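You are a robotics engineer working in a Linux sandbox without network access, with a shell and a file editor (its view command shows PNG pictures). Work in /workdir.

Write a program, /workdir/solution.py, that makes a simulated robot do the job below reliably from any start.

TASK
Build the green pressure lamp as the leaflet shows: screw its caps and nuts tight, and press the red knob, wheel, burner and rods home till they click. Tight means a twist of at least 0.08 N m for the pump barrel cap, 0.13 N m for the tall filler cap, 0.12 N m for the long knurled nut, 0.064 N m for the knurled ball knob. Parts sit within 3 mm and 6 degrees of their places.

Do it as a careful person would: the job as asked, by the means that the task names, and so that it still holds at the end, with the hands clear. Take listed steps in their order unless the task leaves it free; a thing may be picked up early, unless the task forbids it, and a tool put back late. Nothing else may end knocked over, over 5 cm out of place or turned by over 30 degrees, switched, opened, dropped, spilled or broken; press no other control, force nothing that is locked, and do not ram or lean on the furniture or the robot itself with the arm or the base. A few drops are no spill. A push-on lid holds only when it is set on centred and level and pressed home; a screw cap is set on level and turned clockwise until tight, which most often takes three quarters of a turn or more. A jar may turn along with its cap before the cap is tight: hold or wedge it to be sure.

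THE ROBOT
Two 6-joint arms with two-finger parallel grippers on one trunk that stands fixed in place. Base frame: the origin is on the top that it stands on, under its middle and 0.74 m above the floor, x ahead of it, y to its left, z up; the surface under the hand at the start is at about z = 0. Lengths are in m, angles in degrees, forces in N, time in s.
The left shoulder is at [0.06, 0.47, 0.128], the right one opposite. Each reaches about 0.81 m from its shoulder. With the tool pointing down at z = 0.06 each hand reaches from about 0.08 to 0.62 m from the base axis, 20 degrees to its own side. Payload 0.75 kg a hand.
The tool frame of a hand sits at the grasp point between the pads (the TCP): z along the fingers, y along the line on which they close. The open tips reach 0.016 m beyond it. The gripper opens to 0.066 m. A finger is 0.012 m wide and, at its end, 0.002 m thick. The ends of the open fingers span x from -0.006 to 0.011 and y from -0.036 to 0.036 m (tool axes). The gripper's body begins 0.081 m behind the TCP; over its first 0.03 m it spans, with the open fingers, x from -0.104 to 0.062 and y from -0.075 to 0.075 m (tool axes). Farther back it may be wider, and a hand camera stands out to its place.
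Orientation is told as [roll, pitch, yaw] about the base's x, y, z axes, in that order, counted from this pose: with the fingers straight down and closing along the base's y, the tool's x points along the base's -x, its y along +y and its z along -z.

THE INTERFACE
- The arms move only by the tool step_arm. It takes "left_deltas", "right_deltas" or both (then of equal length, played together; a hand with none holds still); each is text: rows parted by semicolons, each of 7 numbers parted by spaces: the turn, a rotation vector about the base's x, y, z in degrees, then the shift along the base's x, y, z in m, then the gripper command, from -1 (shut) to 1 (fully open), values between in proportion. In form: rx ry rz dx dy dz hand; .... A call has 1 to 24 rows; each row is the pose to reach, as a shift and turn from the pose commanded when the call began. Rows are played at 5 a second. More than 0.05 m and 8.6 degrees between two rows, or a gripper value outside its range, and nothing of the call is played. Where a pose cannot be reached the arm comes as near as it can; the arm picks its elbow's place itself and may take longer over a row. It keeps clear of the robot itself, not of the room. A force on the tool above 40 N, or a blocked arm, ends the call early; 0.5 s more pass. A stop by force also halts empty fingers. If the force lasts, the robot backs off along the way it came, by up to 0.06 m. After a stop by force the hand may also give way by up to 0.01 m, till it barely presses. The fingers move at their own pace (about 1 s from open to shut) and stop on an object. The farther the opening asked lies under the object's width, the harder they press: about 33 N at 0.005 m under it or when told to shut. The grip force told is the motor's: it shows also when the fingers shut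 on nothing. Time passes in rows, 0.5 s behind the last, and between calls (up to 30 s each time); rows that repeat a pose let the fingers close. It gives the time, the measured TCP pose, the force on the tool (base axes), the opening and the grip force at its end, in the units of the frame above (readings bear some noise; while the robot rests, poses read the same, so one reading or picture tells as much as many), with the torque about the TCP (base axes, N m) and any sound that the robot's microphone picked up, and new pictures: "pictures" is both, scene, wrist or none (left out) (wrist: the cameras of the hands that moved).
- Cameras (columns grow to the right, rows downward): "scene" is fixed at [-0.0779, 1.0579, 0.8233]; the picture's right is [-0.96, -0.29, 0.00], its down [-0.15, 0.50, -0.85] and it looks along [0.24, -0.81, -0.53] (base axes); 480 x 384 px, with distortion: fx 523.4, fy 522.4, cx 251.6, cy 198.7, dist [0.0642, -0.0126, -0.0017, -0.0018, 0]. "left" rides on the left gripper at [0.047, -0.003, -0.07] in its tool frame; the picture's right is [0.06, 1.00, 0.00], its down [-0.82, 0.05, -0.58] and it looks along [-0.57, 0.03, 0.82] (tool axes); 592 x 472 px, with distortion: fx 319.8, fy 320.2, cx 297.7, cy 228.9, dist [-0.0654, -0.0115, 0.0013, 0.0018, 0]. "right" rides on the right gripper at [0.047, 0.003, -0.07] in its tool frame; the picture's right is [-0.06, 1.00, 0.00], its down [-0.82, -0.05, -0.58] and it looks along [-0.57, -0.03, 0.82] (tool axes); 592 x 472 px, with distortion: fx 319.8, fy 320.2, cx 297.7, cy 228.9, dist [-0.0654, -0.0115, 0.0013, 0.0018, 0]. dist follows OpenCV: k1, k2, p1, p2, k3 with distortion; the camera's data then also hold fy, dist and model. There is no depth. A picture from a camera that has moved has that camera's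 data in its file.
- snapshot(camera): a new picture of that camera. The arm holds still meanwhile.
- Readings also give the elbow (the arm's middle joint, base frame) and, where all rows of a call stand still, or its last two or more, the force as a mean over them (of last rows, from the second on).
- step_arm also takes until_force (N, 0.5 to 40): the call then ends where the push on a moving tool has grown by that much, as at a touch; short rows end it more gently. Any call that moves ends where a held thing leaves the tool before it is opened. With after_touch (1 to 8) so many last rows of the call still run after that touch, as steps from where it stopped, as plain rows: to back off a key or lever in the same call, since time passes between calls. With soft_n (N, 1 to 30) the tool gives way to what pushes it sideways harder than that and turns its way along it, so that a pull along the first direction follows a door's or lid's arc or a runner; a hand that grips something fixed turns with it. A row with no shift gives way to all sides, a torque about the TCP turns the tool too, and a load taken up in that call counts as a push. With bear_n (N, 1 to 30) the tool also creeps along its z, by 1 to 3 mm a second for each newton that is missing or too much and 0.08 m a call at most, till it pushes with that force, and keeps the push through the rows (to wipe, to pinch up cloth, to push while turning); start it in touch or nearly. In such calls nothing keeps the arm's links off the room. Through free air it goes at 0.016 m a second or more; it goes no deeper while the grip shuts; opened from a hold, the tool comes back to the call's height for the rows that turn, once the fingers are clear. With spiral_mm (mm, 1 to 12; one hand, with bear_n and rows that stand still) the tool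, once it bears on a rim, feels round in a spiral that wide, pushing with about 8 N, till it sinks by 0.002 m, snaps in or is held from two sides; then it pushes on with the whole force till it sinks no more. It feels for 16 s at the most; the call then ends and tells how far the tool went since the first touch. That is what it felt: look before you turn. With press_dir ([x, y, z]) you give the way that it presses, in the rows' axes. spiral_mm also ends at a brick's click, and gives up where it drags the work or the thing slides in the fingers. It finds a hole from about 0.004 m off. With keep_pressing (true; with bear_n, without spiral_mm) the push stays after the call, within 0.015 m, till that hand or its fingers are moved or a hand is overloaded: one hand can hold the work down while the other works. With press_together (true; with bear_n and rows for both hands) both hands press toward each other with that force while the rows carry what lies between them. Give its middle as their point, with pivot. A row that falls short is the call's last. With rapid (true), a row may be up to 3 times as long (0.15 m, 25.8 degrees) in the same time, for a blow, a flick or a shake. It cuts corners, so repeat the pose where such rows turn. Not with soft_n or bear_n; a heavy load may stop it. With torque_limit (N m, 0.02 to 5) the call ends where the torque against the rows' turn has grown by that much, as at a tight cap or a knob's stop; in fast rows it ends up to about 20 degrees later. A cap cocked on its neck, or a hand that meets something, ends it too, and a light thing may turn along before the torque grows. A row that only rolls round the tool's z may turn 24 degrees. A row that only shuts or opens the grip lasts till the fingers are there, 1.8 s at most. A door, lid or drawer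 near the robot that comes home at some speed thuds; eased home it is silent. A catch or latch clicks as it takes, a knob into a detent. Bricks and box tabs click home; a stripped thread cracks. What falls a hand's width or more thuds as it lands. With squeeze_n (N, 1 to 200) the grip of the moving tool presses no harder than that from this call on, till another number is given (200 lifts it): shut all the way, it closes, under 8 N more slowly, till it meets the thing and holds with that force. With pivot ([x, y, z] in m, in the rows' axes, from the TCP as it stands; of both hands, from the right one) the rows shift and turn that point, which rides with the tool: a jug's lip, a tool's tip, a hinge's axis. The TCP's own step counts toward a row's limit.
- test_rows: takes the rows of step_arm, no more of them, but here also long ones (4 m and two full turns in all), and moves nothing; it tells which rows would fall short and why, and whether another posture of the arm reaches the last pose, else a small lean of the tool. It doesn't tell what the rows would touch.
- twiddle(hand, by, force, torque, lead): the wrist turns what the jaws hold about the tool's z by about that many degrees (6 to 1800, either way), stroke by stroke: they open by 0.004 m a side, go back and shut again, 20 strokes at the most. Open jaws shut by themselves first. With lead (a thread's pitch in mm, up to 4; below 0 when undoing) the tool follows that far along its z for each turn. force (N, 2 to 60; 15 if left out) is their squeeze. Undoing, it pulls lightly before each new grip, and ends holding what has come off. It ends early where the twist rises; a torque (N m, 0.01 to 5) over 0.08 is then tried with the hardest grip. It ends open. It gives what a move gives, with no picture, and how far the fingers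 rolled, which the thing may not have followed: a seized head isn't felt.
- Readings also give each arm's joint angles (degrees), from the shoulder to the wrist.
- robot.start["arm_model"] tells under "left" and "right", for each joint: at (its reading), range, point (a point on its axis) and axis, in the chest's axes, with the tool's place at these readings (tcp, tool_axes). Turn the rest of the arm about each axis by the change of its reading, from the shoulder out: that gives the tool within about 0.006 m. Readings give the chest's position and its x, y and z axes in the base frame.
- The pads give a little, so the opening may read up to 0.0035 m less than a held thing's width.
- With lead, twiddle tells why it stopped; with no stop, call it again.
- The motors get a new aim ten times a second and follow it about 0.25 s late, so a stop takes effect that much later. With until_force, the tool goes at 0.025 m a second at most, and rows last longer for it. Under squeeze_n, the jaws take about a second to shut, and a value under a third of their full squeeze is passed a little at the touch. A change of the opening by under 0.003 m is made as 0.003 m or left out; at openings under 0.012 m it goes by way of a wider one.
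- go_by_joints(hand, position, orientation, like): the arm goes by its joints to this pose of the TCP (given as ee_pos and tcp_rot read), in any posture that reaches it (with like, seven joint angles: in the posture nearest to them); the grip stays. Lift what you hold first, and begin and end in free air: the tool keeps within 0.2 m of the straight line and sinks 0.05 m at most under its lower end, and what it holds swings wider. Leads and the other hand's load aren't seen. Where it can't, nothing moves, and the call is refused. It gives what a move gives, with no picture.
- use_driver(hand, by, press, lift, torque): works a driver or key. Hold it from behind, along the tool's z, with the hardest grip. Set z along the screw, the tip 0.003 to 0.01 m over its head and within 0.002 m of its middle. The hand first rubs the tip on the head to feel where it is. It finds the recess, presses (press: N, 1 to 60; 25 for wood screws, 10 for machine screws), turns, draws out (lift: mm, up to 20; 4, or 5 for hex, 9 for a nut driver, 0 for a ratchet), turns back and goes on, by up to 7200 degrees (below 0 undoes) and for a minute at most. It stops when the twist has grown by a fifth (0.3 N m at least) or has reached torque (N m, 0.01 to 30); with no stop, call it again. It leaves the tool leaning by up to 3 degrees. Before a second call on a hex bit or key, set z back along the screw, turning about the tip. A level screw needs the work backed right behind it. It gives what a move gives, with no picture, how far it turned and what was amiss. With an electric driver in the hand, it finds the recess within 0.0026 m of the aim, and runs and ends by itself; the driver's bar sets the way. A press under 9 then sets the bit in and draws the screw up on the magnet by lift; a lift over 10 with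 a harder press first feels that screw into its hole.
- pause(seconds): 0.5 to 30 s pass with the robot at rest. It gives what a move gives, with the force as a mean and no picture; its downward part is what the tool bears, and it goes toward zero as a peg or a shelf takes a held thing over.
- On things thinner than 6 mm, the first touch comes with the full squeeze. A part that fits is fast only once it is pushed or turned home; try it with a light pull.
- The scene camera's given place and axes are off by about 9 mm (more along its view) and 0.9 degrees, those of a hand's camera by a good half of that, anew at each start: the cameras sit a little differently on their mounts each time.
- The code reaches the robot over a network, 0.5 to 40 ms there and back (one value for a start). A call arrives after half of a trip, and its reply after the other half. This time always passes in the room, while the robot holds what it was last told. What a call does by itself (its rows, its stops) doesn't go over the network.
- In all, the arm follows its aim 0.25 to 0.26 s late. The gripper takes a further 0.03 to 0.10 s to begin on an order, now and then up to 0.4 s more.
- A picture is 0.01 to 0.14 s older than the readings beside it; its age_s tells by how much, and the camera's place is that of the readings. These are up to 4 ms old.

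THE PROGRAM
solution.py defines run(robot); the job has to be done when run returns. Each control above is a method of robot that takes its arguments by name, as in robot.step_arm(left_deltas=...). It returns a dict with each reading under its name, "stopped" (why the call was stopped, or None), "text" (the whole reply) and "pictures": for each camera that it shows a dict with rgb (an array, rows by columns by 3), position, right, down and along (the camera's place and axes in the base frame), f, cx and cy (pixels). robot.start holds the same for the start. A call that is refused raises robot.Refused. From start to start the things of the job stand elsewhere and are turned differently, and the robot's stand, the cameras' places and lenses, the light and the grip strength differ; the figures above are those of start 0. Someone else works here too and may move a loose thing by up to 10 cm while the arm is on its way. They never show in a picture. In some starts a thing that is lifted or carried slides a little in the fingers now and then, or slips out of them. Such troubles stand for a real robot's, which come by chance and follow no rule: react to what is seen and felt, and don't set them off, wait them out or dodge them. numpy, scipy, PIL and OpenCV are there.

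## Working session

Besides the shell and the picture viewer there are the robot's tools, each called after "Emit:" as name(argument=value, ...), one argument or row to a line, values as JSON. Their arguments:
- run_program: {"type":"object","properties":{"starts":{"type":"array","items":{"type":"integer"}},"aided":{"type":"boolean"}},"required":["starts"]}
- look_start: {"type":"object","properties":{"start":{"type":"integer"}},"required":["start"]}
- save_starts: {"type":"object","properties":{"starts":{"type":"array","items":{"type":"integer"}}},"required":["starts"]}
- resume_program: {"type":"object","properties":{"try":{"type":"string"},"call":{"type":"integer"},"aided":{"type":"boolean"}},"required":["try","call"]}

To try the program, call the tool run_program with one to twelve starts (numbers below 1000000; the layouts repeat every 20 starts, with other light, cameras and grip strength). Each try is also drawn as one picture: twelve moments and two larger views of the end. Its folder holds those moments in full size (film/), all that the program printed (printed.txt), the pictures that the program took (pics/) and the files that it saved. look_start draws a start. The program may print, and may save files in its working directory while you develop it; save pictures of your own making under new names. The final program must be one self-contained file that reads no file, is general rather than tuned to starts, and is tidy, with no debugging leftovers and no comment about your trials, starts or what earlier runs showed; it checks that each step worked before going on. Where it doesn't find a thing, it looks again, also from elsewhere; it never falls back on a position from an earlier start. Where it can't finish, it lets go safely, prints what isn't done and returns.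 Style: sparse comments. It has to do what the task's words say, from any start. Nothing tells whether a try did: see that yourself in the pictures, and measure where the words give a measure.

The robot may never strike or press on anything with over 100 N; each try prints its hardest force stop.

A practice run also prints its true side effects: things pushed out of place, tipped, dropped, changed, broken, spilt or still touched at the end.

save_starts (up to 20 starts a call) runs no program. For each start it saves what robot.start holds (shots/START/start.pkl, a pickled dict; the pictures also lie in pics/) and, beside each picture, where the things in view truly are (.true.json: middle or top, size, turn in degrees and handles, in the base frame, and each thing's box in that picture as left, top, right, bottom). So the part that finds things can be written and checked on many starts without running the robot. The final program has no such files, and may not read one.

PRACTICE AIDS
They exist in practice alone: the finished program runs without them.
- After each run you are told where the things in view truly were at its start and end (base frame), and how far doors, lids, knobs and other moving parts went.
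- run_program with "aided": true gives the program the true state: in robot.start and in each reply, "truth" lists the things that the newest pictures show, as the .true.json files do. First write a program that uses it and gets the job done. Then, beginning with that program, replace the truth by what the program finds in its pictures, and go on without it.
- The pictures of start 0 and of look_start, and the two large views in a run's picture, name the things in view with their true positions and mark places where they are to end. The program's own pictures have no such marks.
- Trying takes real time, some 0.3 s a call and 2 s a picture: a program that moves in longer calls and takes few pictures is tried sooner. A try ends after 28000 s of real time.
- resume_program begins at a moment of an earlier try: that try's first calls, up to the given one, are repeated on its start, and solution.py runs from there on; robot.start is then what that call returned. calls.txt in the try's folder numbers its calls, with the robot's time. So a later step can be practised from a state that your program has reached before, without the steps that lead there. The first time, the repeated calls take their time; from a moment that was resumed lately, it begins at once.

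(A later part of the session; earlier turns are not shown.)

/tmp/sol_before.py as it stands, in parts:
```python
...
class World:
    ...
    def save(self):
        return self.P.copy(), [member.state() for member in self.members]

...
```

Emit:
run_program(
  starts=[160,162,163,165,166,168,171,174,175,177,178,179],
)

```text
start 160: the program ran to its end; ended at 2388 s after 2382 calls; force stops 0; side effects: none; picture: runs/022_start160/film.png
truly, at the start (base frame, m): leather-cupped plunger middle [0.3, -0.345, 0.045], turned -90.0 degrees; fuel strainer middle [0.265, -0.359, 0.023], turned 176.0 degrees; perforated collar middle [0.229, 0.117, 0.035], turned 16.0 degrees; burner plate middle [0.42, 0.145, 0.029], turned -90.0 degrees; brass heat baffle middle [0.255, 0.232, 0.027], turned -90.0 degrees; straight generator middle [0.3, -0.285, 0.057], turned -90.0 degrees; clean glass globe middle [0.43, -0.2, 0.062], turned -90.0 degrees; frame top ring middle [0.42, 0.3, 0.027], turned -90.0 degrees; green enamel hood middle [0.471, -0.37, 0.039], turned 122.0 degrees; pump barrel cap middle [0.263, -0.3, 0.019], turned 107.0 degrees; red pump knob middle [0.356, -0.407, 0.02], turned 177.0 degrees; tall filler cap middle [0.207, -0.263, 0.023], turned -112.0 degrees; black valve handwheel middle [0.225, -0.415, 0.019], turned -90.0 degrees; long knurled nut middle [0.154, -0.115, 0.011], turned -84.0 degrees; twin-mantle burner middle [0.325, -0.168, 0.032], turned -130.0 degrees; frame rod middle [0.248, 0.355, 0.059], turned -90.0 degrees
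truly, at the end (base frame, m): perforated collar middle [0.31, -0.027, 0.099], turned 95.0 degrees; burner plate middle [0.311, -0.026, 0.128], turned -98.0 degrees; brass heat baffle middle [0.31, -0.026, 0.13], turned -97.0 degrees; clean glass globe middle [0.31, -0.027, 0.175], turned -155.0 degrees; frame top ring middle [0.311, -0.026, 0.215], turned 82.0 degrees; green enamel hood middle [0.31, -0.027, 0.244], turned 99.0 degrees; pump barrel cap middle [0.302, -0.083, 0.087], turned -142.0 degrees; red pump knob middle [0.302, -0.083, 0.106], turned 143.0 degrees; tall filler cap middle [0.318, 0.032, 0.092], turned 170.0 degrees; black valve handwheel middle [0.253, -0.017, 0.095], turned -66.0 degrees; long knurled nut middle [0.283, -0.022, 0.142], turned -126.0 degrees; twin-mantle burner middle [0.297, -0.023, 0.204], turned -100.0 degrees; frame rod middle [0.275, 0.021, 0.172], turned -24.0 degrees; frame rod middle [0.358, 0.009, 0.172], turned -21.0 degrees; frame rod middle [0.263, -0.062, 0.172], turned -8.0 degrees; frame rod middle [0.346, -0.074, 0.172], turned -14.0 degrees
The lamp is built.

start 162: the program ran to its end; ended at 2666 s after 2754 calls; force stops 0; side effects: none; picture: runs/022_start162/film.png
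truly, at the start (base frame, m): leather-cupped plunger middle [0.35, -0.345, 0.045], turned -90.0 degrees; fuel strainer middle [0.372, -0.381, 0.023], turned 123.0 degrees; perforated collar middle [0.305, 0.125, 0.035], turned -90.0 degrees; burner plate middle [0.47, 0.145, 0.029], turned -90.0 degrees; brass heat baffle middle [0.305, 0.232, 0.027], turned -90.0 degrees; straight generator middle [0.35, -0.285, 0.057], turned -90.0 degrees; clean glass globe middle [0.48, -0.2, 0.062], turned -90.0 degrees; frame top ring middle [0.47, 0.3, 0.027], turned -90.0 degrees; green enamel hood middle [0.52, -0.361, 0.039], turned -82.0 degrees; pump barrel cap middle [0.407, -0.287, 0.019], turned -81.0 degrees; red pump knob middle [0.275, -0.364, 0.02], turned -90.0 degrees; tall filler cap middle [0.289, -0.268, 0.023], turned -95.0 degrees; black valve handwheel middle [0.275, -0.415, 0.019], turned -90.0 degrees; long knurled nut middle [0.193, -0.188, 0.011], turned 12.0 degrees; twin-mantle burner middle [0.316, -0.148, 0.032], turned 87.0 degrees; frame rod middle [0.265, 0.31, 0.059], turned -90.0 degrees
truly, at the end (base frame, m): perforated collar middle [0.356, -0.03, 0.099], turned -17.0 degrees; burner plate middle [0.356, -0.029, 0.128], turned -93.0 degrees; brass heat baffle middle [0.356, -0.029, 0.13], turned -92.0 degrees; straight generator middle [0.329, -0.027, 0.169], turned -124.0 degrees; clean glass globe middle [0.357, -0.031, 0.175], turned -31.0 degrees; frame top ring middle [0.356, -0.03, 0.215], turned 177.0 degrees; green enamel hood middle [0.356, -0.03, 0.244], turned -98.0 degrees; pump barrel cap middle [0.352, -0.087, 0.087], turned -51.0 degrees; red pump knob middle [0.352, -0.087, 0.106], turned -111.0 degrees; tall filler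 cap middle [0.359, 0.029, 0.092], turned 28.0 degrees; black valve handwheel middle [0.298, -0.026, 0.095], turned 72.0 degrees; long knurled nut middle [0.329, -0.027, 0.142], turned -136.0 degrees; twin-mantle burner middle [0.342, -0.028, 0.204], turned -94.0 degrees; frame rod middle [0.316, 0.015, 0.172], turned -33.0 degrees; frame rod middle [0.4, 0.01, 0.172], turned -17.0 degrees; frame rod middle [0.312, -0.069, 0.172], turned -34.0 degrees
knob: the knob is not where it was
The lamp is built.

start 163: the program ran to its end; ended at 2341 s after 2350 calls; force stops 0; side effects: none; picture: runs/022_start163/film.png
truly, at the start (base frame, m): leather-cupped plunger middle [0.3, -0.345, 0.045], turned -90.0 degrees; fuel strainer middle [0.342, -0.364, 0.023], turned 93.0 degrees; perforated collar middle [0.227, 0.125, 0.035], turned 1.0 degrees; burner plate middle [0.42, 0.145, 0.029], turned -90.0 degrees; brass heat baffle middle [0.255, 0.232, 0.027], turned -90.0 degrees; straight generator middle [0.3, -0.285, 0.057], turned -90.0 degrees; clean glass globe middle [0.461, -0.076, 0.062], turned 14.0 degrees; frame top ring middle [0.42, 0.3, 0.027], turned -90.0 degrees; green enamel hood middle [0.459, -0.369, 0.039], turned 20.0 degrees; pump barrel cap middle [0.225, -0.313, 0.019], turned -90.0 degrees; red pump knob middle [0.225, -0.364, 0.02], turned -90.0 degrees; tall filler cap middle [0.225, -0.262, 0.023], turned -90.0 degrees; black valve handwheel middle [0.247, -0.415, 0.019], turned 28.0 degrees; long knurled nut middle [0.127, -0.26, 0.011], turned 41.0 degrees; twin-mantle burner middle [0.29, -0.166, 0.032], turned 67.0 degrees; frame rod middle [0.215, 0.31, 0.059], turned -90.0 degrees
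truly, at the end (base frame, m): perforated collar middle [0.305, -0.03, 0.099], turned 70.0 degrees; burner plate middle [0.306, -0.031, 0.128], turned -98.0 degrees; brass heat baffle middle [0.305, -0.031, 0.13], turned -97.0 degrees; clean glass globe middle [0.306, -0.032, 0.175], turned -36.0 degrees; frame top ring middle [0.307, -0.032, 0.215], turned 172.0 degrees; green enamel hood middle [0.307, -0.031, 0.244], turned -1.0 degrees; pump barrel cap middle [0.298, -0.088, 0.087], turned -169.0 degrees; red pump knob middle [0.298, -0.088, 0.106], turned -156.0 degrees; black valve handwheel middle [0.248, -0.022, 0.095], turned 48.0 degrees; long knurled nut middle [0.279, -0.027, 0.142], turned -167.0 degrees; twin-mantle burner middle [0.292, -0.028, 0.204], turned -99.0 degrees; frame rod middle [0.27, 0.017, 0.172], turned -24.0 degrees; frame rod middle [0.354, 0.005, 0.172], turned -22.0 degrees; frame rod middle [0.259, -0.067, 0.172], turned -7.0 degrees; frame rod middle [0.342, -0.078, 0.172], turned 47.0 degrees; knurled ball knob middle [0.306, -0.03, 0.283], turned -20.0 degrees
The lamp is built.

start 165: the program ran to its end; ended at 2322 s after 2333 calls; force stops 0; side effects: none; picture: runs/022_start165/film.png
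truly, at the start (base frame, m): leather-cupped plunger middle [0.3, -0.345, 0.045], turned -90.0 degrees; fuel strainer middle [0.312, -0.43, 0.023], turned 78.0 degrees; perforated collar middle [0.255, 0.125, 0.035], turned -90.0 degrees; burner plate middle [0.42, 0.145, 0.029], turned -90.0 degrees; brass heat baffle middle [0.255, 0.232, 0.027], turned -90.0 degrees; straight generator middle [0.3, -0.285, 0.057], turned -90.0 degrees; clean glass globe middle [0.457, -0.1, 0.062], turned 100.0 degrees; frame top ring middle [0.42, 0.3, 0.027], turned -90.0 degrees; green enamel hood middle [0.461, -0.369, 0.039], turned 62.0 degrees; pump barrel cap middle [0.218, -0.362, 0.019], turned -145.0 degrees; red pump knob middle [0.266, -0.354, 0.02], turned -35.0 degrees; tall filler cap middle [0.225, -0.262, 0.023], turned -90.0 degrees; black valve handwheel middle [0.225, -0.415, 0.019], turned -90.0 degrees; long knurled nut middle [0.125, -0.139, 0.011], turned 122.0 degrees; twin-mantle burner middle [0.331, -0.164, 0.032], turned 54.0 degrees; frame rod middle [0.215, 0.31, 0.059], turned -90.0 degrees
truly, at the end (base frame, m): perforated collar middle [0.305, -0.03, 0.099], turned -18.0 degrees; burner plate middle [0.306, -0.03, 0.128], turned -95.0 degrees; brass heat baffle middle [0.306, -0.03, 0.13], turned -96.0 degrees; straight generator middle [0.279, -0.027, 0.169], turned -126.0 degrees; clean glass globe middle [0.307, -0.031, 0.175], turned 100.0 degrees; frame top ring middle [0.307, -0.03, 0.215], turned 175.0 degrees; green enamel hood middle [0.306, -0.03, 0.244], turned 42.0 degrees; pump barrel cap middle [0.3, -0.087, 0.087], turned 107.0 degrees; red pump knob middle [0.3, -0.087, 0.106], turned -116.0 degrees; black valve handwheel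 middle [0.248, -0.023, 0.095], turned -69.0 degrees; long knurled nut middle [0.279, -0.027, 0.142], turned 58.0 degrees; twin-mantle burner middle [0.293, -0.027, 0.204], turned -100.0 degrees; frame rod middle [0.268, 0.016, 0.172], turned -20.0 degrees; frame rod middle [0.352, 0.008, 0.172], turned -35.0 degrees; frame rod middle [0.261, -0.068, 0.172], turned 40.0 degrees; frame rod middle [0.344, -0.076, 0.172], turned -21.0 degrees
The lamp is built.

start 166: the program ran to its end; ended at 2682 s after 2784 calls; force stops 0; side effects: none; picture: runs/022_start166/film.png
truly, at the start (base frame, m): leather-cupped plunger middle [0.35, -0.345, 0.045], turned -90.0 degrees; fuel strainer middle [0.316, -0.334, 0.023], turned -81.0 degrees; perforated collar middle [0.26, 0.127, 0.035], turned 24.0 degrees; burner plate middle [0.47, 0.145, 0.029], turned -90.0 degrees; brass heat baffle middle [0.305, 0.232, 0.027], turned -90.0 degrees; straight generator middle [0.35, -0.285, 0.057], turned -90.0 degrees; clean glass globe middle [0.504, -0.192, 0.062], turned 9.0 degrees; frame top ring middle [0.47, 0.3, 0.027], turned -90.0 degrees; green enamel hood middle [0.47, -0.355, 0.039], turned -90.0 degrees; pump barrel cap middle [0.275, -0.313, 0.019], turned -90.0 degrees; red pump knob middle [0.275, -0.364, 0.02], turned -90.0 degrees; tall filler cap middle [0.275, -0.262, 0.023], turned -90.0 degrees; black valve handwheel middle [0.286, -0.418, 0.019], turned -123.0 degrees; long knurled nut middle [0.176, -0.284, 0.011], turned -22.0 degrees; twin-mantle burner middle [0.31, -0.201, 0.032], turned -175.0 degrees; frame rod middle [0.265, 0.31, 0.059], turned -90.0 degrees
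truly, at the end (base frame, m): perforated collar middle [0.361, -0.025, 0.099], turned 111.0 degrees; burner plate middle [0.361, -0.026, 0.128], turned -95.0 degrees; brass heat baffle middle [0.36, -0.026, 0.13], turned -96.0 degrees; straight generator middle [0.334, -0.023, 0.169], turned -127.0 degrees; clean glass globe middle [0.362, -0.026, 0.175], turned 71.0 degrees; frame top ring middle [0.361, -0.027, 0.215], turned 175.0 degrees; green enamel hood middle [0.362, -0.026, 0.244], turned -128.0 degrees; pump barrel cap middle [0.355, -0.083, 0.087], turned -142.0 degrees; red pump knob middle [0.355, -0.083, 0.106], turned -171.0 degrees; tall filler cap middle [0.367, 0.032, 0.092], turned 28.0 degrees; black valve handwheel middle [0.303, -0.02, 0.095], turned 82.0 degrees; long knurled nut middle [0.334, -0.023, 0.142], turned -147.0 degrees; twin-mantle burner middle [0.347, -0.024, 0.204], turned -98.0 degrees; frame rod middle [0.323, 0.019, 0.172], turned -35.0 degrees; frame rod middle [0.407, 0.012, 0.172], turned -20.0 degrees; frame rod middle [0.316, -0.064, 0.172], turned -5.0 degrees
The lamp is built.

start 168: the program ran to its end; ended at 2462 s after 2360 calls; force stops 0; side effects: none; picture: runs/022_start168/film.png
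truly, at the start (base frame, m): leather-cupped plunger middle [0.3, -0.345, 0.045], turned -90.0 degrees; fuel strainer middle [0.275, -0.421, 0.023], turned 33.0 degrees; perforated collar middle [0.255, 0.125, 0.035], turned -90.0 degrees; burner plate middle [0.42, 0.145, 0.029], turned -90.0 degrees; brass heat baffle middle [0.255, 0.232, 0.027], turned -90.0 degrees; straight generator middle [0.3, -0.285, 0.057], turned -90.0 degrees; clean glass globe middle [0.412, -0.188, 0.062], turned 102.0 degrees; frame top ring middle [0.42, 0.3, 0.027], turned -90.0 degrees; green enamel hood middle [0.445, -0.379, 0.039], turned -155.0 degrees; pump barrel cap middle [0.264, -0.362, 0.019], turned 2.0 degrees; red pump knob middle [0.244, -0.313, 0.02], turned 135.0 degrees; tall filler cap middle [0.225, -0.262, 0.023], turned -90.0 degrees; black valve handwheel middle [0.225, -0.415, 0.019], turned -90.0 degrees; long knurled nut middle [0.196, -0.208, 0.022], turned -170.0 degrees; twin-mantle burner middle [0.292, -0.2, 0.094], turned -90.0 degrees; frame rod middle [0.215, 0.31, 0.059], turned -90.0 degrees
truly, at the end (base frame, m): perforated collar middle [0.312, -0.028, 0.099], turned -8.0 degrees; burner plate middle [0.312, -0.027, 0.128], turned -100.0 degrees; brass heat baffle middle [0.312, -0.027, 0.13], turned -100.0 degrees; clean glass globe middle [0.313, -0.027, 0.175], turned 13.0 degrees; frame top ring middle [0.313, -0.028, 0.215], turned 80.0 degrees; green enamel hood middle [0.312, -0.026, 0.244], turned -165.0 degrees; pump barrel cap middle [0.302, -0.084, 0.087], turned -100.0 degrees; red pump knob middle [0.302, -0.084, 0.106], turned 49.0 degrees; black valve handwheel middle [0.255, -0.017, 0.095], turned -159.0 degrees; long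 knurled nut middle [0.286, -0.022, 0.142], turned -160.0 degrees; twin-mantle burner middle [0.299, -0.024, 0.204], turned -103.0 degrees; frame rod middle [0.278, 0.022, 0.172], turned -11.0 degrees; frame rod middle [0.361, 0.006, 0.172], turned -25.0 degrees; frame rod middle [0.263, -0.061, 0.172], turned -11.0 degrees; frame rod middle [0.345, -0.076, 0.172], turned -87.0 degrees; knurled ball knob middle [0.312, -0.027, 0.283], turned -112.0 degrees
globe: the right arm was stopped on its way
The lamp is built.

start 171: the program ran to its end; ended at 2463 s after 2429 calls; force stops 0; side effects: none; picture: runs/022_start171/film.png
truly, at the start (base frame, m): leather-cupped plunger middle [0.3, -0.345, 0.045], turned -90.0 degrees; fuel strainer middle [0.325, -0.42, 0.023], turned 14.0 degrees; perforated collar middle [0.255, 0.125, 0.035], turned -90.0 degrees; burner plate middle [0.42, 0.145, 0.029], turned -90.0 degrees; brass heat baffle middle [0.255, 0.232, 0.027], turned -90.0 degrees; straight generator middle [0.3, -0.285, 0.057], turned -90.0 degrees; clean glass globe middle [0.415, -0.222, 0.062], turned 180.0 degrees; frame top ring middle [0.42, 0.3, 0.027], turned -90.0 degrees; green enamel hood middle [0.455, -0.375, 0.039], turned -31.0 degrees; pump barrel cap middle [0.259, -0.308, 0.019], turned -18.0 degrees; red pump knob middle [0.337, -0.343, 0.02], turned -20.0 degrees; tall filler cap middle [0.225, -0.262, 0.023], turned -90.0 degrees; black valve handwheel middle [0.209, -0.428, 0.019], turned -123.0 degrees; long knurled nut middle [0.102, -0.231, 0.01], turned -24.0 degrees; twin-mantle burner middle [0.292, -0.2, 0.094], turned -90.0 degrees; frame rod middle [0.215, 0.31, 0.059], turned -90.0 degrees
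truly, at the end (base frame, m): perforated collar middle [0.303, -0.029, 0.099], turned -6.0 degrees; burner plate middle [0.303, -0.031, 0.128], turned -98.0 degrees; brass heat baffle middle [0.303, -0.03, 0.13], turned -98.0 degrees; clean glass globe middle [0.302, -0.031, 0.175], turned -179.0 degrees; frame top ring middle [0.303, -0.032, 0.215], turned 82.0 degrees; green enamel hood middle [0.303, -0.031, 0.244], turned -51.0 degrees; pump barrel cap middle [0.295, -0.087, 0.087], turned -132.0 degrees; red pump knob middle [0.295, -0.087, 0.106], turned -43.0 degrees; tall filler cap middle [0.311, 0.027, 0.092], turned -107.0 degrees; black valve handwheel middle [0.245, -0.022, 0.095], turned -147.0 degrees; long knurled nut middle [0.276, -0.026, 0.142], turned -167.0 degrees; twin-mantle burner middle [0.29, -0.029, 0.204], turned -97.0 degrees; frame rod middle [0.267, 0.017, 0.172], turned -23.0 degrees; frame rod middle [0.351, 0.005, 0.172], turned -23.0 degrees; frame rod middle [0.256, -0.067, 0.172], turned -22.0 degrees; frame rod middle [0.339, -0.078, 0.172], turned -37.0 degrees
globe: the globe is not where it was
The lamp is built.

start 174: the program ran to its end; ended at 2563 s after 2521 calls; force stops 0; side effects: none; picture: runs/022_start174/film.png
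truly, at the start (base frame, m): leather-cupped plunger middle [0.35, -0.395, 0.045], turned -90.0 degrees; fuel strainer middle [0.35, -0.455, 0.025], turned -90.0 degrees; perforated collar middle [0.293, 0.068, 0.035], turned -162.0 degrees; burner plate middle [0.47, 0.095, 0.029], turned -90.0 degrees; brass heat baffle middle [0.305, 0.182, 0.027], turned -90.0 degrees; straight generator middle [0.35, -0.335, 0.057], turned -90.0 degrees; clean glass globe middle [0.502, -0.273, 0.062], turned 149.0 degrees; frame top ring middle [0.47, 0.25, 0.027], turned -90.0 degrees; green enamel hood middle [0.451, -0.436, 0.039], turned 170.0 degrees; pump barrel cap middle [0.275, -0.363, 0.019], turned -90.0 degrees; red pump knob middle [0.356, -0.305, 0.02], turned 75.0 degrees; tall filler cap middle [0.275, -0.312, 0.023], turned -90.0 degrees; black valve handwheel middle [0.297, -0.462, 0.019], turned 28.0 degrees; long knurled nut middle [0.191, -0.27, 0.011], turned 119.0 degrees; twin-mantle burner middle [0.319, -0.23, 0.032], turned 106.0 degrees; frame rod middle [0.265, 0.26, 0.059], turned -90.0 degrees
truly, at the end (base frame, m): perforated collar middle [0.359, -0.077, 0.099], turned -175.0 degrees; burner plate middle [0.36, -0.079, 0.128], turned -86.0 degrees; brass heat baffle middle [0.359, -0.079, 0.13], turned -86.0 degrees; clean glass globe middle [0.361, -0.078, 0.175], turned -134.0 degrees; frame top ring middle [0.361, -0.079, 0.215], turned 4.0 degrees; green enamel hood middle [0.359, -0.078, 0.244], turned 101.0 degrees; pump barrel cap middle [0.362, -0.136, 0.087], turned -145.0 degrees; red pump knob middle [0.362, -0.136, 0.106], turned -116.0 degrees; tall filler cap middle [0.356, -0.02, 0.092], turned 21.0 degrees; black valve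 handwheel middle [0.301, -0.081, 0.095], turned 13.0 degrees; long knurled nut middle [0.332, -0.08, 0.142], turned -131.0 degrees; twin-mantle burner middle [0.346, -0.079, 0.204], turned -88.0 degrees; frame rod middle [0.315, -0.039, 0.172], turned -27.0 degrees; frame rod middle [0.399, -0.034, 0.172], turned -37.0 degrees; frame rod middle [0.32, -0.123, 0.172], turned 18.0 degrees; frame rod middle [0.404, -0.118, 0.172], turned -50.0 degrees
ring: the left arm finds no clear way
hood: the right arm was stopped on its way
The lamp is built.

start 175: the program ran to its end; ended at 2448 s after 2390 calls; force stops 0; side effects: none; picture: runs/022_start175/film.png
truly, at the start (base frame, m): leather-cupped plunger middle [0.3, -0.345, 0.045], turned -90.0 degrees; fuel strainer middle [0.264, -0.409, 0.023], turned -114.0 degrees; perforated collar middle [0.255, 0.125, 0.035], turned -90.0 degrees; burner plate middle [0.42, 0.145, 0.029], turned -90.0 degrees; brass heat baffle middle [0.255, 0.232, 0.027], turned -90.0 degrees; straight generator middle [0.3, -0.285, 0.057], turned -90.0 degrees; clean glass globe middle [0.43, -0.2, 0.062], turned -90.0 degrees; frame top ring middle [0.42, 0.3, 0.027], turned -90.0 degrees; green enamel hood middle [0.42, -0.396, 0.039], turned 166.0 degrees; pump barrel cap middle [0.338, -0.269, 0.019], turned -97.0 degrees; red pump knob middle [0.225, -0.364, 0.02], turned -90.0 degrees; tall filler cap middle [0.225, -0.262, 0.023], turned -90.0 degrees; black valve handwheel middle [0.226, -0.326, 0.019], turned 91.0 degrees; long knurled nut middle [0.141, -0.238, 0.011], turned 171.0 degrees; twin-mantle burner middle [0.292, -0.2, 0.094], turned -90.0 degrees; frame rod middle [0.215, 0.31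, 0.059], turned -90.0 degrees
truly, at the end (base frame, m): perforated collar middle [0.312, -0.029, 0.099], turned -25.0 degrees; burner plate middle [0.312, -0.028, 0.128], turned -98.0 degrees; brass heat baffle middle [0.311, -0.028, 0.13], turned -97.0 degrees; clean glass globe middle [0.313, -0.029, 0.175], turned -147.0 degrees; frame top ring middle [0.311, -0.029, 0.215], turned 82.0 degrees; green enamel hood middle [0.312, -0.028, 0.244], turned 140.0 degrees; pump barrel cap middle [0.303, -0.085, 0.087], turned 169.0 degrees; red pump knob middle [0.303, -0.085, 0.106], turned 172.0 degrees; tall filler cap middle [0.319, 0.03, 0.092], turned -128.0 degrees; black valve handwheel middle [0.254, -0.019, 0.095], turned 82.0 degrees; long knurled nut middle [0.284, -0.024, 0.142], turned -117.0 degrees; twin-mantle burner middle [0.298, -0.026, 0.204], turned -95.0 degrees; frame rod middle [0.276, 0.019, 0.172], turned -38.0 degrees; frame rod middle [0.359, 0.008, 0.172], turned -23.0 degrees; frame rod middle [0.265, -0.064, 0.172], turned -23.0 degrees; frame rod middle [0.348, -0.075, 0.172], turned -68.0 degrees
knob: the knob is not where it was
The lamp is built.

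start 177: the program ran to its end; ended at 2379 s after 2414 calls; force stops 0; side effects: none; picture: runs/022_start177/film.png
truly, at the start (base frame, m): leather-cupped plunger middle [0.3, -0.345, 0.045], turned -90.0 degrees; fuel strainer middle [0.336, -0.322, 0.023], turned -35.0 degrees; perforated collar middle [0.288, 0.131, 0.035], turned 83.0 degrees; burner plate middle [0.42, 0.145, 0.029], turned -90.0 degrees; brass heat baffle middle [0.255, 0.232, 0.027], turned -90.0 degrees; straight generator middle [0.3, -0.285, 0.057], turned -90.0 degrees; clean glass globe middle [0.43, -0.2, 0.062], turned -90.0 degrees; frame top ring middle [0.42, 0.3, 0.027], turned -90.0 degrees; green enamel hood middle [0.461, -0.371, 0.039], turned 43.0 degrees; pump barrel cap middle [0.225, -0.313, 0.019], turned -90.0 degrees; red pump knob middle [0.225, -0.364, 0.02], turned -90.0 degrees; tall filler cap middle [0.225, -0.262, 0.023], turned -90.0 degrees; black valve handwheel middle [0.244, -0.415, 0.019], turned 99.0 degrees; long knurled nut middle [0.158, -0.291, 0.011], turned 135.0 degrees; twin-mantle burner middle [0.292, -0.2, 0.094], turned -90.0 degrees; frame rod middle [0.215, 0.31, 0.059], turned -90.0 degrees
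truly, at the end (base frame, m): perforated collar middle [0.311, -0.026, 0.099], turned 150.0 degrees; burner plate middle [0.311, -0.027, 0.128], turned -98.0 degrees; brass heat baffle middle [0.31, -0.027, 0.13], turned -99.0 degrees; clean glass globe middle [0.312, -0.027, 0.175], turned -33.0 degrees; frame top ring middle [0.311, -0.028, 0.215], turned 172.0 degrees; green enamel hood middle [0.311, -0.026, 0.244], turned 35.0 degrees; pump barrel cap middle [0.302, -0.084, 0.087], turned -125.0 degrees; red pump knob middle [0.302, -0.084, 0.106], turned -138.0 degrees; tall filler cap middle [0.319, 0.031, 0.092], turned -138.0 degrees; black valve handwheel middle [0.253, -0.018, 0.095], turned 120.0 degrees; long knurled nut middle [0.284, -0.022, 0.142], turned 80.0 degrees; twin-mantle burner middle [0.297, -0.024, 0.204], turned -100.0 degrees; frame rod middle [0.275, 0.021, 0.172], turned -38.0 degrees; frame rod middle [0.358, 0.009, 0.172], turned -23.0 degrees; frame rod middle [0.264, -0.063, 0.172], turned -7.0 degrees; frame rod middle [0.347, -0.074, 0.172], turned -98.0 degrees
The lamp is built.

start 178: the program ran to its end; ended at 1356 s after 1181 calls; force stops 0; side effects: none; picture: runs/022_start178/film.png
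truly, at the start (base frame, m): leather-cupped plunger middle [0.3, -0.345, 0.045], turned -90.0 degrees; fuel strainer middle [0.345, -0.277, 0.023], turned 177.0 degrees; perforated collar middle [0.248, 0.115, 0.035], turned 0.0 degrees; burner plate middle [0.42, 0.145, 0.029], turned -90.0 degrees; brass heat baffle middle [0.255, 0.232, 0.027], turned -90.0 degrees; straight generator middle [0.3, -0.285, 0.057], turned -90.0 degrees; clean glass globe middle [0.43, -0.2, 0.062], turned -90.0 degrees; frame top ring middle [0.42, 0.3, 0.027], turned -90.0 degrees; green enamel hood middle [0.432, -0.389, 0.039], turned -86.0 degrees; pump barrel cap middle [0.225, -0.343, 0.019], turned -33.0 degrees; red pump knob middle [0.272, -0.42, 0.02], turned 98.0 degrees; tall filler cap middle [0.222, -0.279, 0.023], turned -15.0 degrees; black valve handwheel middle [0.225, -0.415, 0.019], turned -90.0 degrees; long knurled nut middle [0.134, -0.305, 0.011], turned -94.0 degrees; twin-mantle burner middle [0.28, -0.174, 0.032], turned 130.0 degrees; frame rod middle [0.215, 0.31, 0.059], turned -90.0 degrees
truly, at the end (base frame, m): perforated collar middle [0.314, -0.026, 0.099], turned 82.0 degrees; burner plate middle [0.313, -0.027, 0.128], turned -97.0 degrees; brass heat baffle middle [0.314, -0.027, 0.13], turned -97.0 degrees; straight generator middle [0.287, -0.023, 0.169], turned -143.0 degrees; clean glass globe middle [0.43, -0.2, 0.062], turned -90.0 degrees; frame top ring middle [0.42, 0.3, 0.027], turned -90.0 degrees; green enamel hood middle [0.432, -0.389, 0.039], turned -86.0 degrees; pump barrel cap middle [0.306, -0.084, 0.087], turned -156.0 degrees; red pump knob middle [0.307, -0.084, 0.106], turned 32.0 degrees; tall filler cap middle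 [0.321, 0.031, 0.092], turned -123.0 degrees; black valve handwheel middle [0.256, -0.019, 0.095], turned -138.0 degrees; long knurled nut middle [0.161, -0.238, 0.01], turned -53.0 degrees; twin-mantle burner middle [0.28, -0.174, 0.032], turned 130.0 degrees; frame rod middle [0.215, 0.31, 0.059], turned -90.0 degrees; frame rod middle [0.248, 0.355, 0.059], turned -90.0 degrees; frame rod middle [0.281, 0.31, 0.059], turned -90.0 degrees
nut: the right arm was stopped on its way
nut: the fingers do not get round the nut
nut: the fingers do not get round the nut
nut: the fingers do not get round the nut
nut: the fingers do not get round the nut
nut: the fingers do not get round the nut
nut: the fingers do not get round the nut
nut: the fingers do not get round the nut
nut: the fingers do not get round the nut
nut: the fingers do not get round the nut
Not done: nut, burner, rod 1, rod 2, rod 3, rod 4, globe, ring, hood, ball

start 179: the program ran to its end; ended at 2435 s after 2478 calls; force stops 0; side effects: none; picture: runs/022_start179/film.png
truly, at the start (base frame, m): leather-cupped plunger middle [0.3, -0.345, 0.045], turned -90.0 degrees; fuel strainer middle [0.326, -0.394, 0.023], turned -117.0 degrees; perforated collar middle [0.197, 0.115, 0.035], turned -85.0 degrees; burner plate middle [0.42, 0.145, 0.029], turned -90.0 degrees; brass heat baffle middle [0.255, 0.232, 0.027], turned -90.0 degrees; straight generator middle [0.3, -0.285, 0.057], turned -90.0 degrees; clean glass globe middle [0.439, -0.195, 0.062], turned -55.0 degrees; frame top ring middle [0.42, 0.3, 0.027], turned -90.0 degrees; green enamel hood middle [0.456, -0.366, 0.039], turned -69.0 degrees; pump barrel cap middle [0.337, -0.321, 0.019], turned 1.0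 degrees; red pump knob middle [0.263, -0.325, 0.02], turned 64.0 degrees; tall filler cap middle [0.225, -0.262, 0.023], turned -90.0 degrees; black valve handwheel middle [0.225, -0.415, 0.019], turned -90.0 degrees; long knurled nut middle [0.143, -0.323, 0.01], turned -160.0 degrees; twin-mantle burner middle [0.313, -0.225, 0.033], turned -91.0 degrees; frame rod middle [0.215, 0.31, 0.059], turned -90.0 degrees
truly, at the end (base frame, m): perforated collar middle [0.307, -0.029, 0.099], turned -43.0 degrees; burner plate middle [0.307, -0.029, 0.128], turned -96.0 degrees; brass heat baffle middle [0.306, -0.028, 0.13], turned -95.0 degrees; clean glass globe middle [0.307, -0.028, 0.175], turned -108.0 degrees; frame top ring middle [0.308, -0.029, 0.215], turned 84.0 degrees; green enamel hood middle [0.307, -0.028, 0.244], turned -106.0 degrees; pump barrel cap middle [0.3, -0.086, 0.087], turned -95.0 degrees; red pump knob middle [0.3, -0.086, 0.106], turned 88.0 degrees; tall filler cap middle [0.313, 0.03, 0.092], turned -92.0 degrees; black valve handwheel middle [0.249, -0.021, 0.095], turned -146.0 degrees; long knurled nut middle [0.28, -0.025, 0.142], turned 23.0 degrees; twin-mantle burner middle [0.293, -0.026, 0.204], turned -97.0 degrees; frame rod middle [0.269, 0.017, 0.172], turned -22.0 degrees; frame rod middle [0.353, 0.009, 0.172], turned -21.0 degrees; frame rod middle [0.261, -0.066, 0.172], turned -5.0 degrees; frame rod middle [0.345, -0.075, 0.172], turned -21.0 degrees
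collar: the collar is not where it was
The lamp is built.
```

```bash
cd /workdir/runs; ls 022_start178 022_start178/film | head -40; ls 022_start178/pics | wc -l; tail -5 022_start178/calls.txt | cut -c1-250; ls 022_start160/film
```

```text
022_start178:
calls.txt
film
film.png
pics
printed.txt
solution.py

022_start178/film:
00_0s.png
01_42s.png
02_105s.png
03_148s.png
04_209s.png
05_328s.png
06_453s.png
07_687s.png
08_803s.png
09_948s.png
10_1184s.png
11_1356s.png
540
1177 1339.5 s snapshot
1178 1351.7 s step_arm
1179 1352.4 s go_by_joints
1180 1355.5 s step_arm
1181 1356.3 s go_by_joints
00_0s.png
01_70s.png
02_139s.png
03_218s.png
04_343s.png
05_529s.png
06_812s.png
07_1001s.png
08_1235s.png
09_1520s.png
10_1971s.png
11_2388s.png
```

View /workdir/runs/022_start178/film.png

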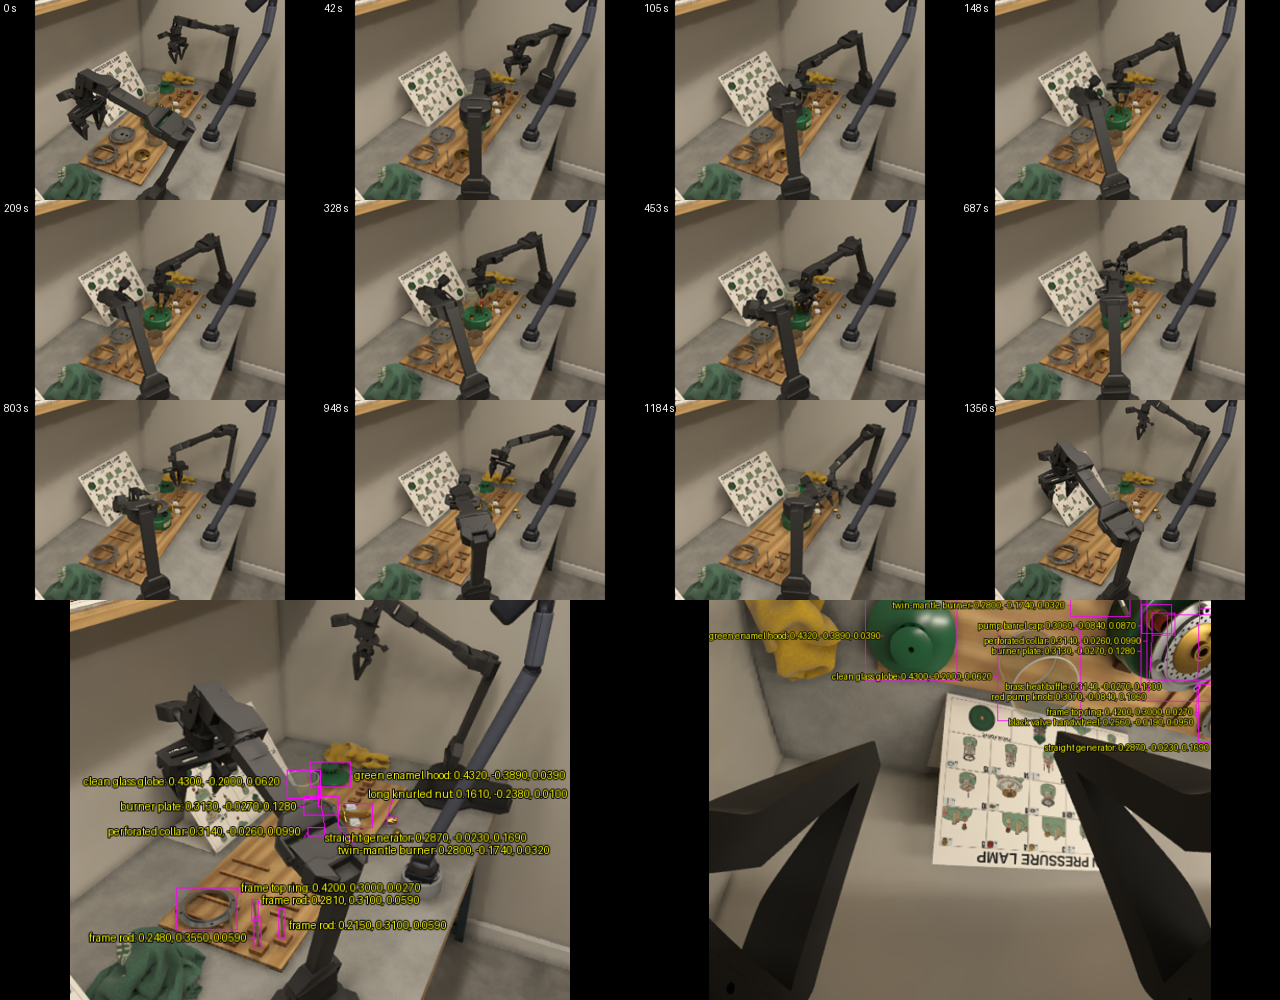

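```bash
cd /workdir/runs; python - <<'E'
from PIL import Image, ImageDraw
import glob
S=[160,162,163,165,166,168,171,174,175,177,179]
ims=[]
for s in S:
    f=sorted(glob.glob(f'022_start{s}/film/11_*'))[0]
    im=Image.open(f); print(s,im.size,end='; ')
    ims.append(im)
W,H=ims[0].size
sheet=Image.new('RGB',(4*400,3*400))
for i,(s,im) in enumerate(zip(S,ims)):
    c=im.crop((int(W*.3),int(H*.25),int(W*.3)+int(H*.55),int(H*.25)+int(H*.55))).resize((400,400),Image.LANCZOS)
    ImageDraw.Draw(c).text((4,4),str(s),fill='yellow')
    sheet.paste(c,((i%4)*400,(i//4)*400))
sheet.save('/tmp/ends.png')
E
ls 022_start178/pics | tail -40 | tr '\n' ' '; sed -n 1040,1181p 022_start178/calls.txt | awk '{printf "%s:%s:%s ", $1,$2,$4}'
```

```text
160 (640, 400); 162 (640, 400); 163 (640, 400); 165 (640, 400); 166 (640, 400); 168 (640, 400); 171 (640, 400); 174 (640, 400); 175 (640, 400); 177 (640, 400); 179 (640, 400); 908_left.json 908_left.png 909_right.json 909_right.png 921_left.json 921_left.png 922_right.json 922_right.png 926_left.json 926_left.png 927_right.json 927_right.png 931_right.json 931_right.png 936_right.json 936_right.png 942_right.json 942_right.png 944_right.json 944_right.png 955_left.json 955_left.png 956_right.json 956_right.png 963_right.json 963_right.png 966_right.json 966_right.png 970_right.json 970_right.png 973_right.json 973_right.png 977_left.json 977_left.png 981_right.json 981_right.png 987_right.json 987_right.png 989_right.json 989_right.png 1040:1114.0:snapshot 1041:1117.5:step_arm 1042:1118.3:go_by_joints 1043:1118.3:snapshot 1044:1123.9:step_arm 1045:1124.7:go_by_joints 1046:1125.8:step_arm 1047:1129.4:step_arm 1048:1130.1:go_by_joints 1049:1130.2:snapshot 1050:1131.2:step_arm 1051:1131.2:snapshot 1052:1132.2:step_arm 1053:1132.9:step_arm 1054:1133.7:step_arm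 1055:1134.4:step_arm 1056:1135.1:step_arm 1057:1136.1:step_arm 1058:1138.7:step_arm 1059:1139.5:go_by_joints 1060:1139.5:snapshot 1061:1145.0:step_arm 1062:1145.7:go_by_joints 1063:1145.7:snapshot 1064:1159.8:step_arm 1065:1160.5:go_by_joints 1066:1160.6:snapshot 1067:1166.2:step_arm 1068:1167.5:step_arm 1069:1168.3:go_by_joints 1070:1168.3:snapshot 1071:1172.1:step_arm 1072:1172.8:go_by_joints 1073:1172.9:snapshot 1074:1178.3:step_arm 1075:1179.1:go_by_joints 1076:1180.3:step_arm 1077:1183.8:step_arm 1078:1184.6:go_by_joints 1079:1184.6:snapshot 1080:1185.6:step_arm 1081:1185.6:snapshot 1082:1186.6:step_arm 1083:1187.3:step_arm 1084:1188.2:step_arm 1085:1188.9:step_arm 1086:1189.7:step_arm 1087:1190.4:step_arm 1088:1191.4:step_arm 1089:1197.4:step_arm 1090:1200.9:step_arm 1091:1201.7:go_by_joints 1092:1201.7:snapshot 1093:1207.4:step_arm 1094:1208.7:step_arm 1095:1209.5:go_by_joints 1096:1209.5:snapshot 1097:1213.1:step_arm 1098:1213.9:go_by_joints 1099:1213.9:snapshot 1100:1218.8:step_arm 1101:1219.6:go_by_joints 1102:1220.7:step_arm 1103:1224.3:step_arm 1104:1225.0:go_by_joints 1105:1225.1:snapshot 1106:1226.0:step_arm 1107:1226.1:snapshot 1108:1227.1:step_arm 1109:1227.8:step_arm 1110:1228.5:step_arm 1111:1229.3:step_arm 1112:1230.0:step_arm 1113:1230.8:step_arm 1114:1232.4:step_arm 1115:1235.6:step_arm 1116:1236.4:go_by_joints 1117:1236.4:snapshot 1118:1241.8:step_arm 1119:1242.6:go_by_joints 1120:1242.6:snapshot 1121:1256.6:step_arm 1122:1257.3:go_by_joints 1123:1257.4:snapshot 1124:1263.0:step_arm 1125:1264.3:step_arm 1126:1265.1:go_by_joints 1127:1265.1:snapshot 1128:1268.9:step_arm 1129:1269.7:go_by_joints 1130:1269.7:snapshot 1131:1274.9:step_arm 1132:1275.7:go_by_joints 1133:1276.8:step_arm 1134:1280.4:step_arm 1135:1281.1:go_by_joints 1136:1281.2:snapshot 1137:1282.3:step_arm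 1138:1282.4:snapshot 1139:1283.2:step_arm 1140:1283.9:step_arm 1141:1284.7:step_arm 1142:1285.4:step_arm 1143:1286.1:step_arm 1144:1287.0:step_arm 1145:1288.0:step_arm 1146:1294.0:step_arm 1147:1297.7:step_arm 1148:1298.5:go_by_joints 1149:1298.5:snapshot 1150:1304.5:step_arm 1151:1306.0:step_arm 1152:1306.8:go_by_joints 1153:1306.8:snapshot 1154:1310.2:step_arm 1155:1310.9:go_by_joints 1156:1311.0:snapshot 1157:1315.8:step_arm 1158:1316.5:go_by_joints 1159:1317.7:step_arm 1160:1321.2:step_arm 1161:1322.0:go_by_joints 1162:1322.0:snapshot 1163:1323.0:step_arm 1164:1323.0:snapshot 1165:1324.0:step_arm 1166:1324.8:step_arm 1167:1325.5:step_arm 1168:1326.2:step_arm 1169:1327.0:step_arm 1170:1327.7:step_arm 1171:1329.3:step_arm 1172:1332.5:step_arm 1173:1333.2:go_by_joints 1174:1333.2:snapshot 1175:1338.7:step_arm 1176:1339.5:go_by_joints 1177:1339.5:snapshot 1178:1351.7:step_arm 1179:1352.4:go_by_joints 1180:1355.5:step_arm 1181:1356.3:go_by_joints 
```

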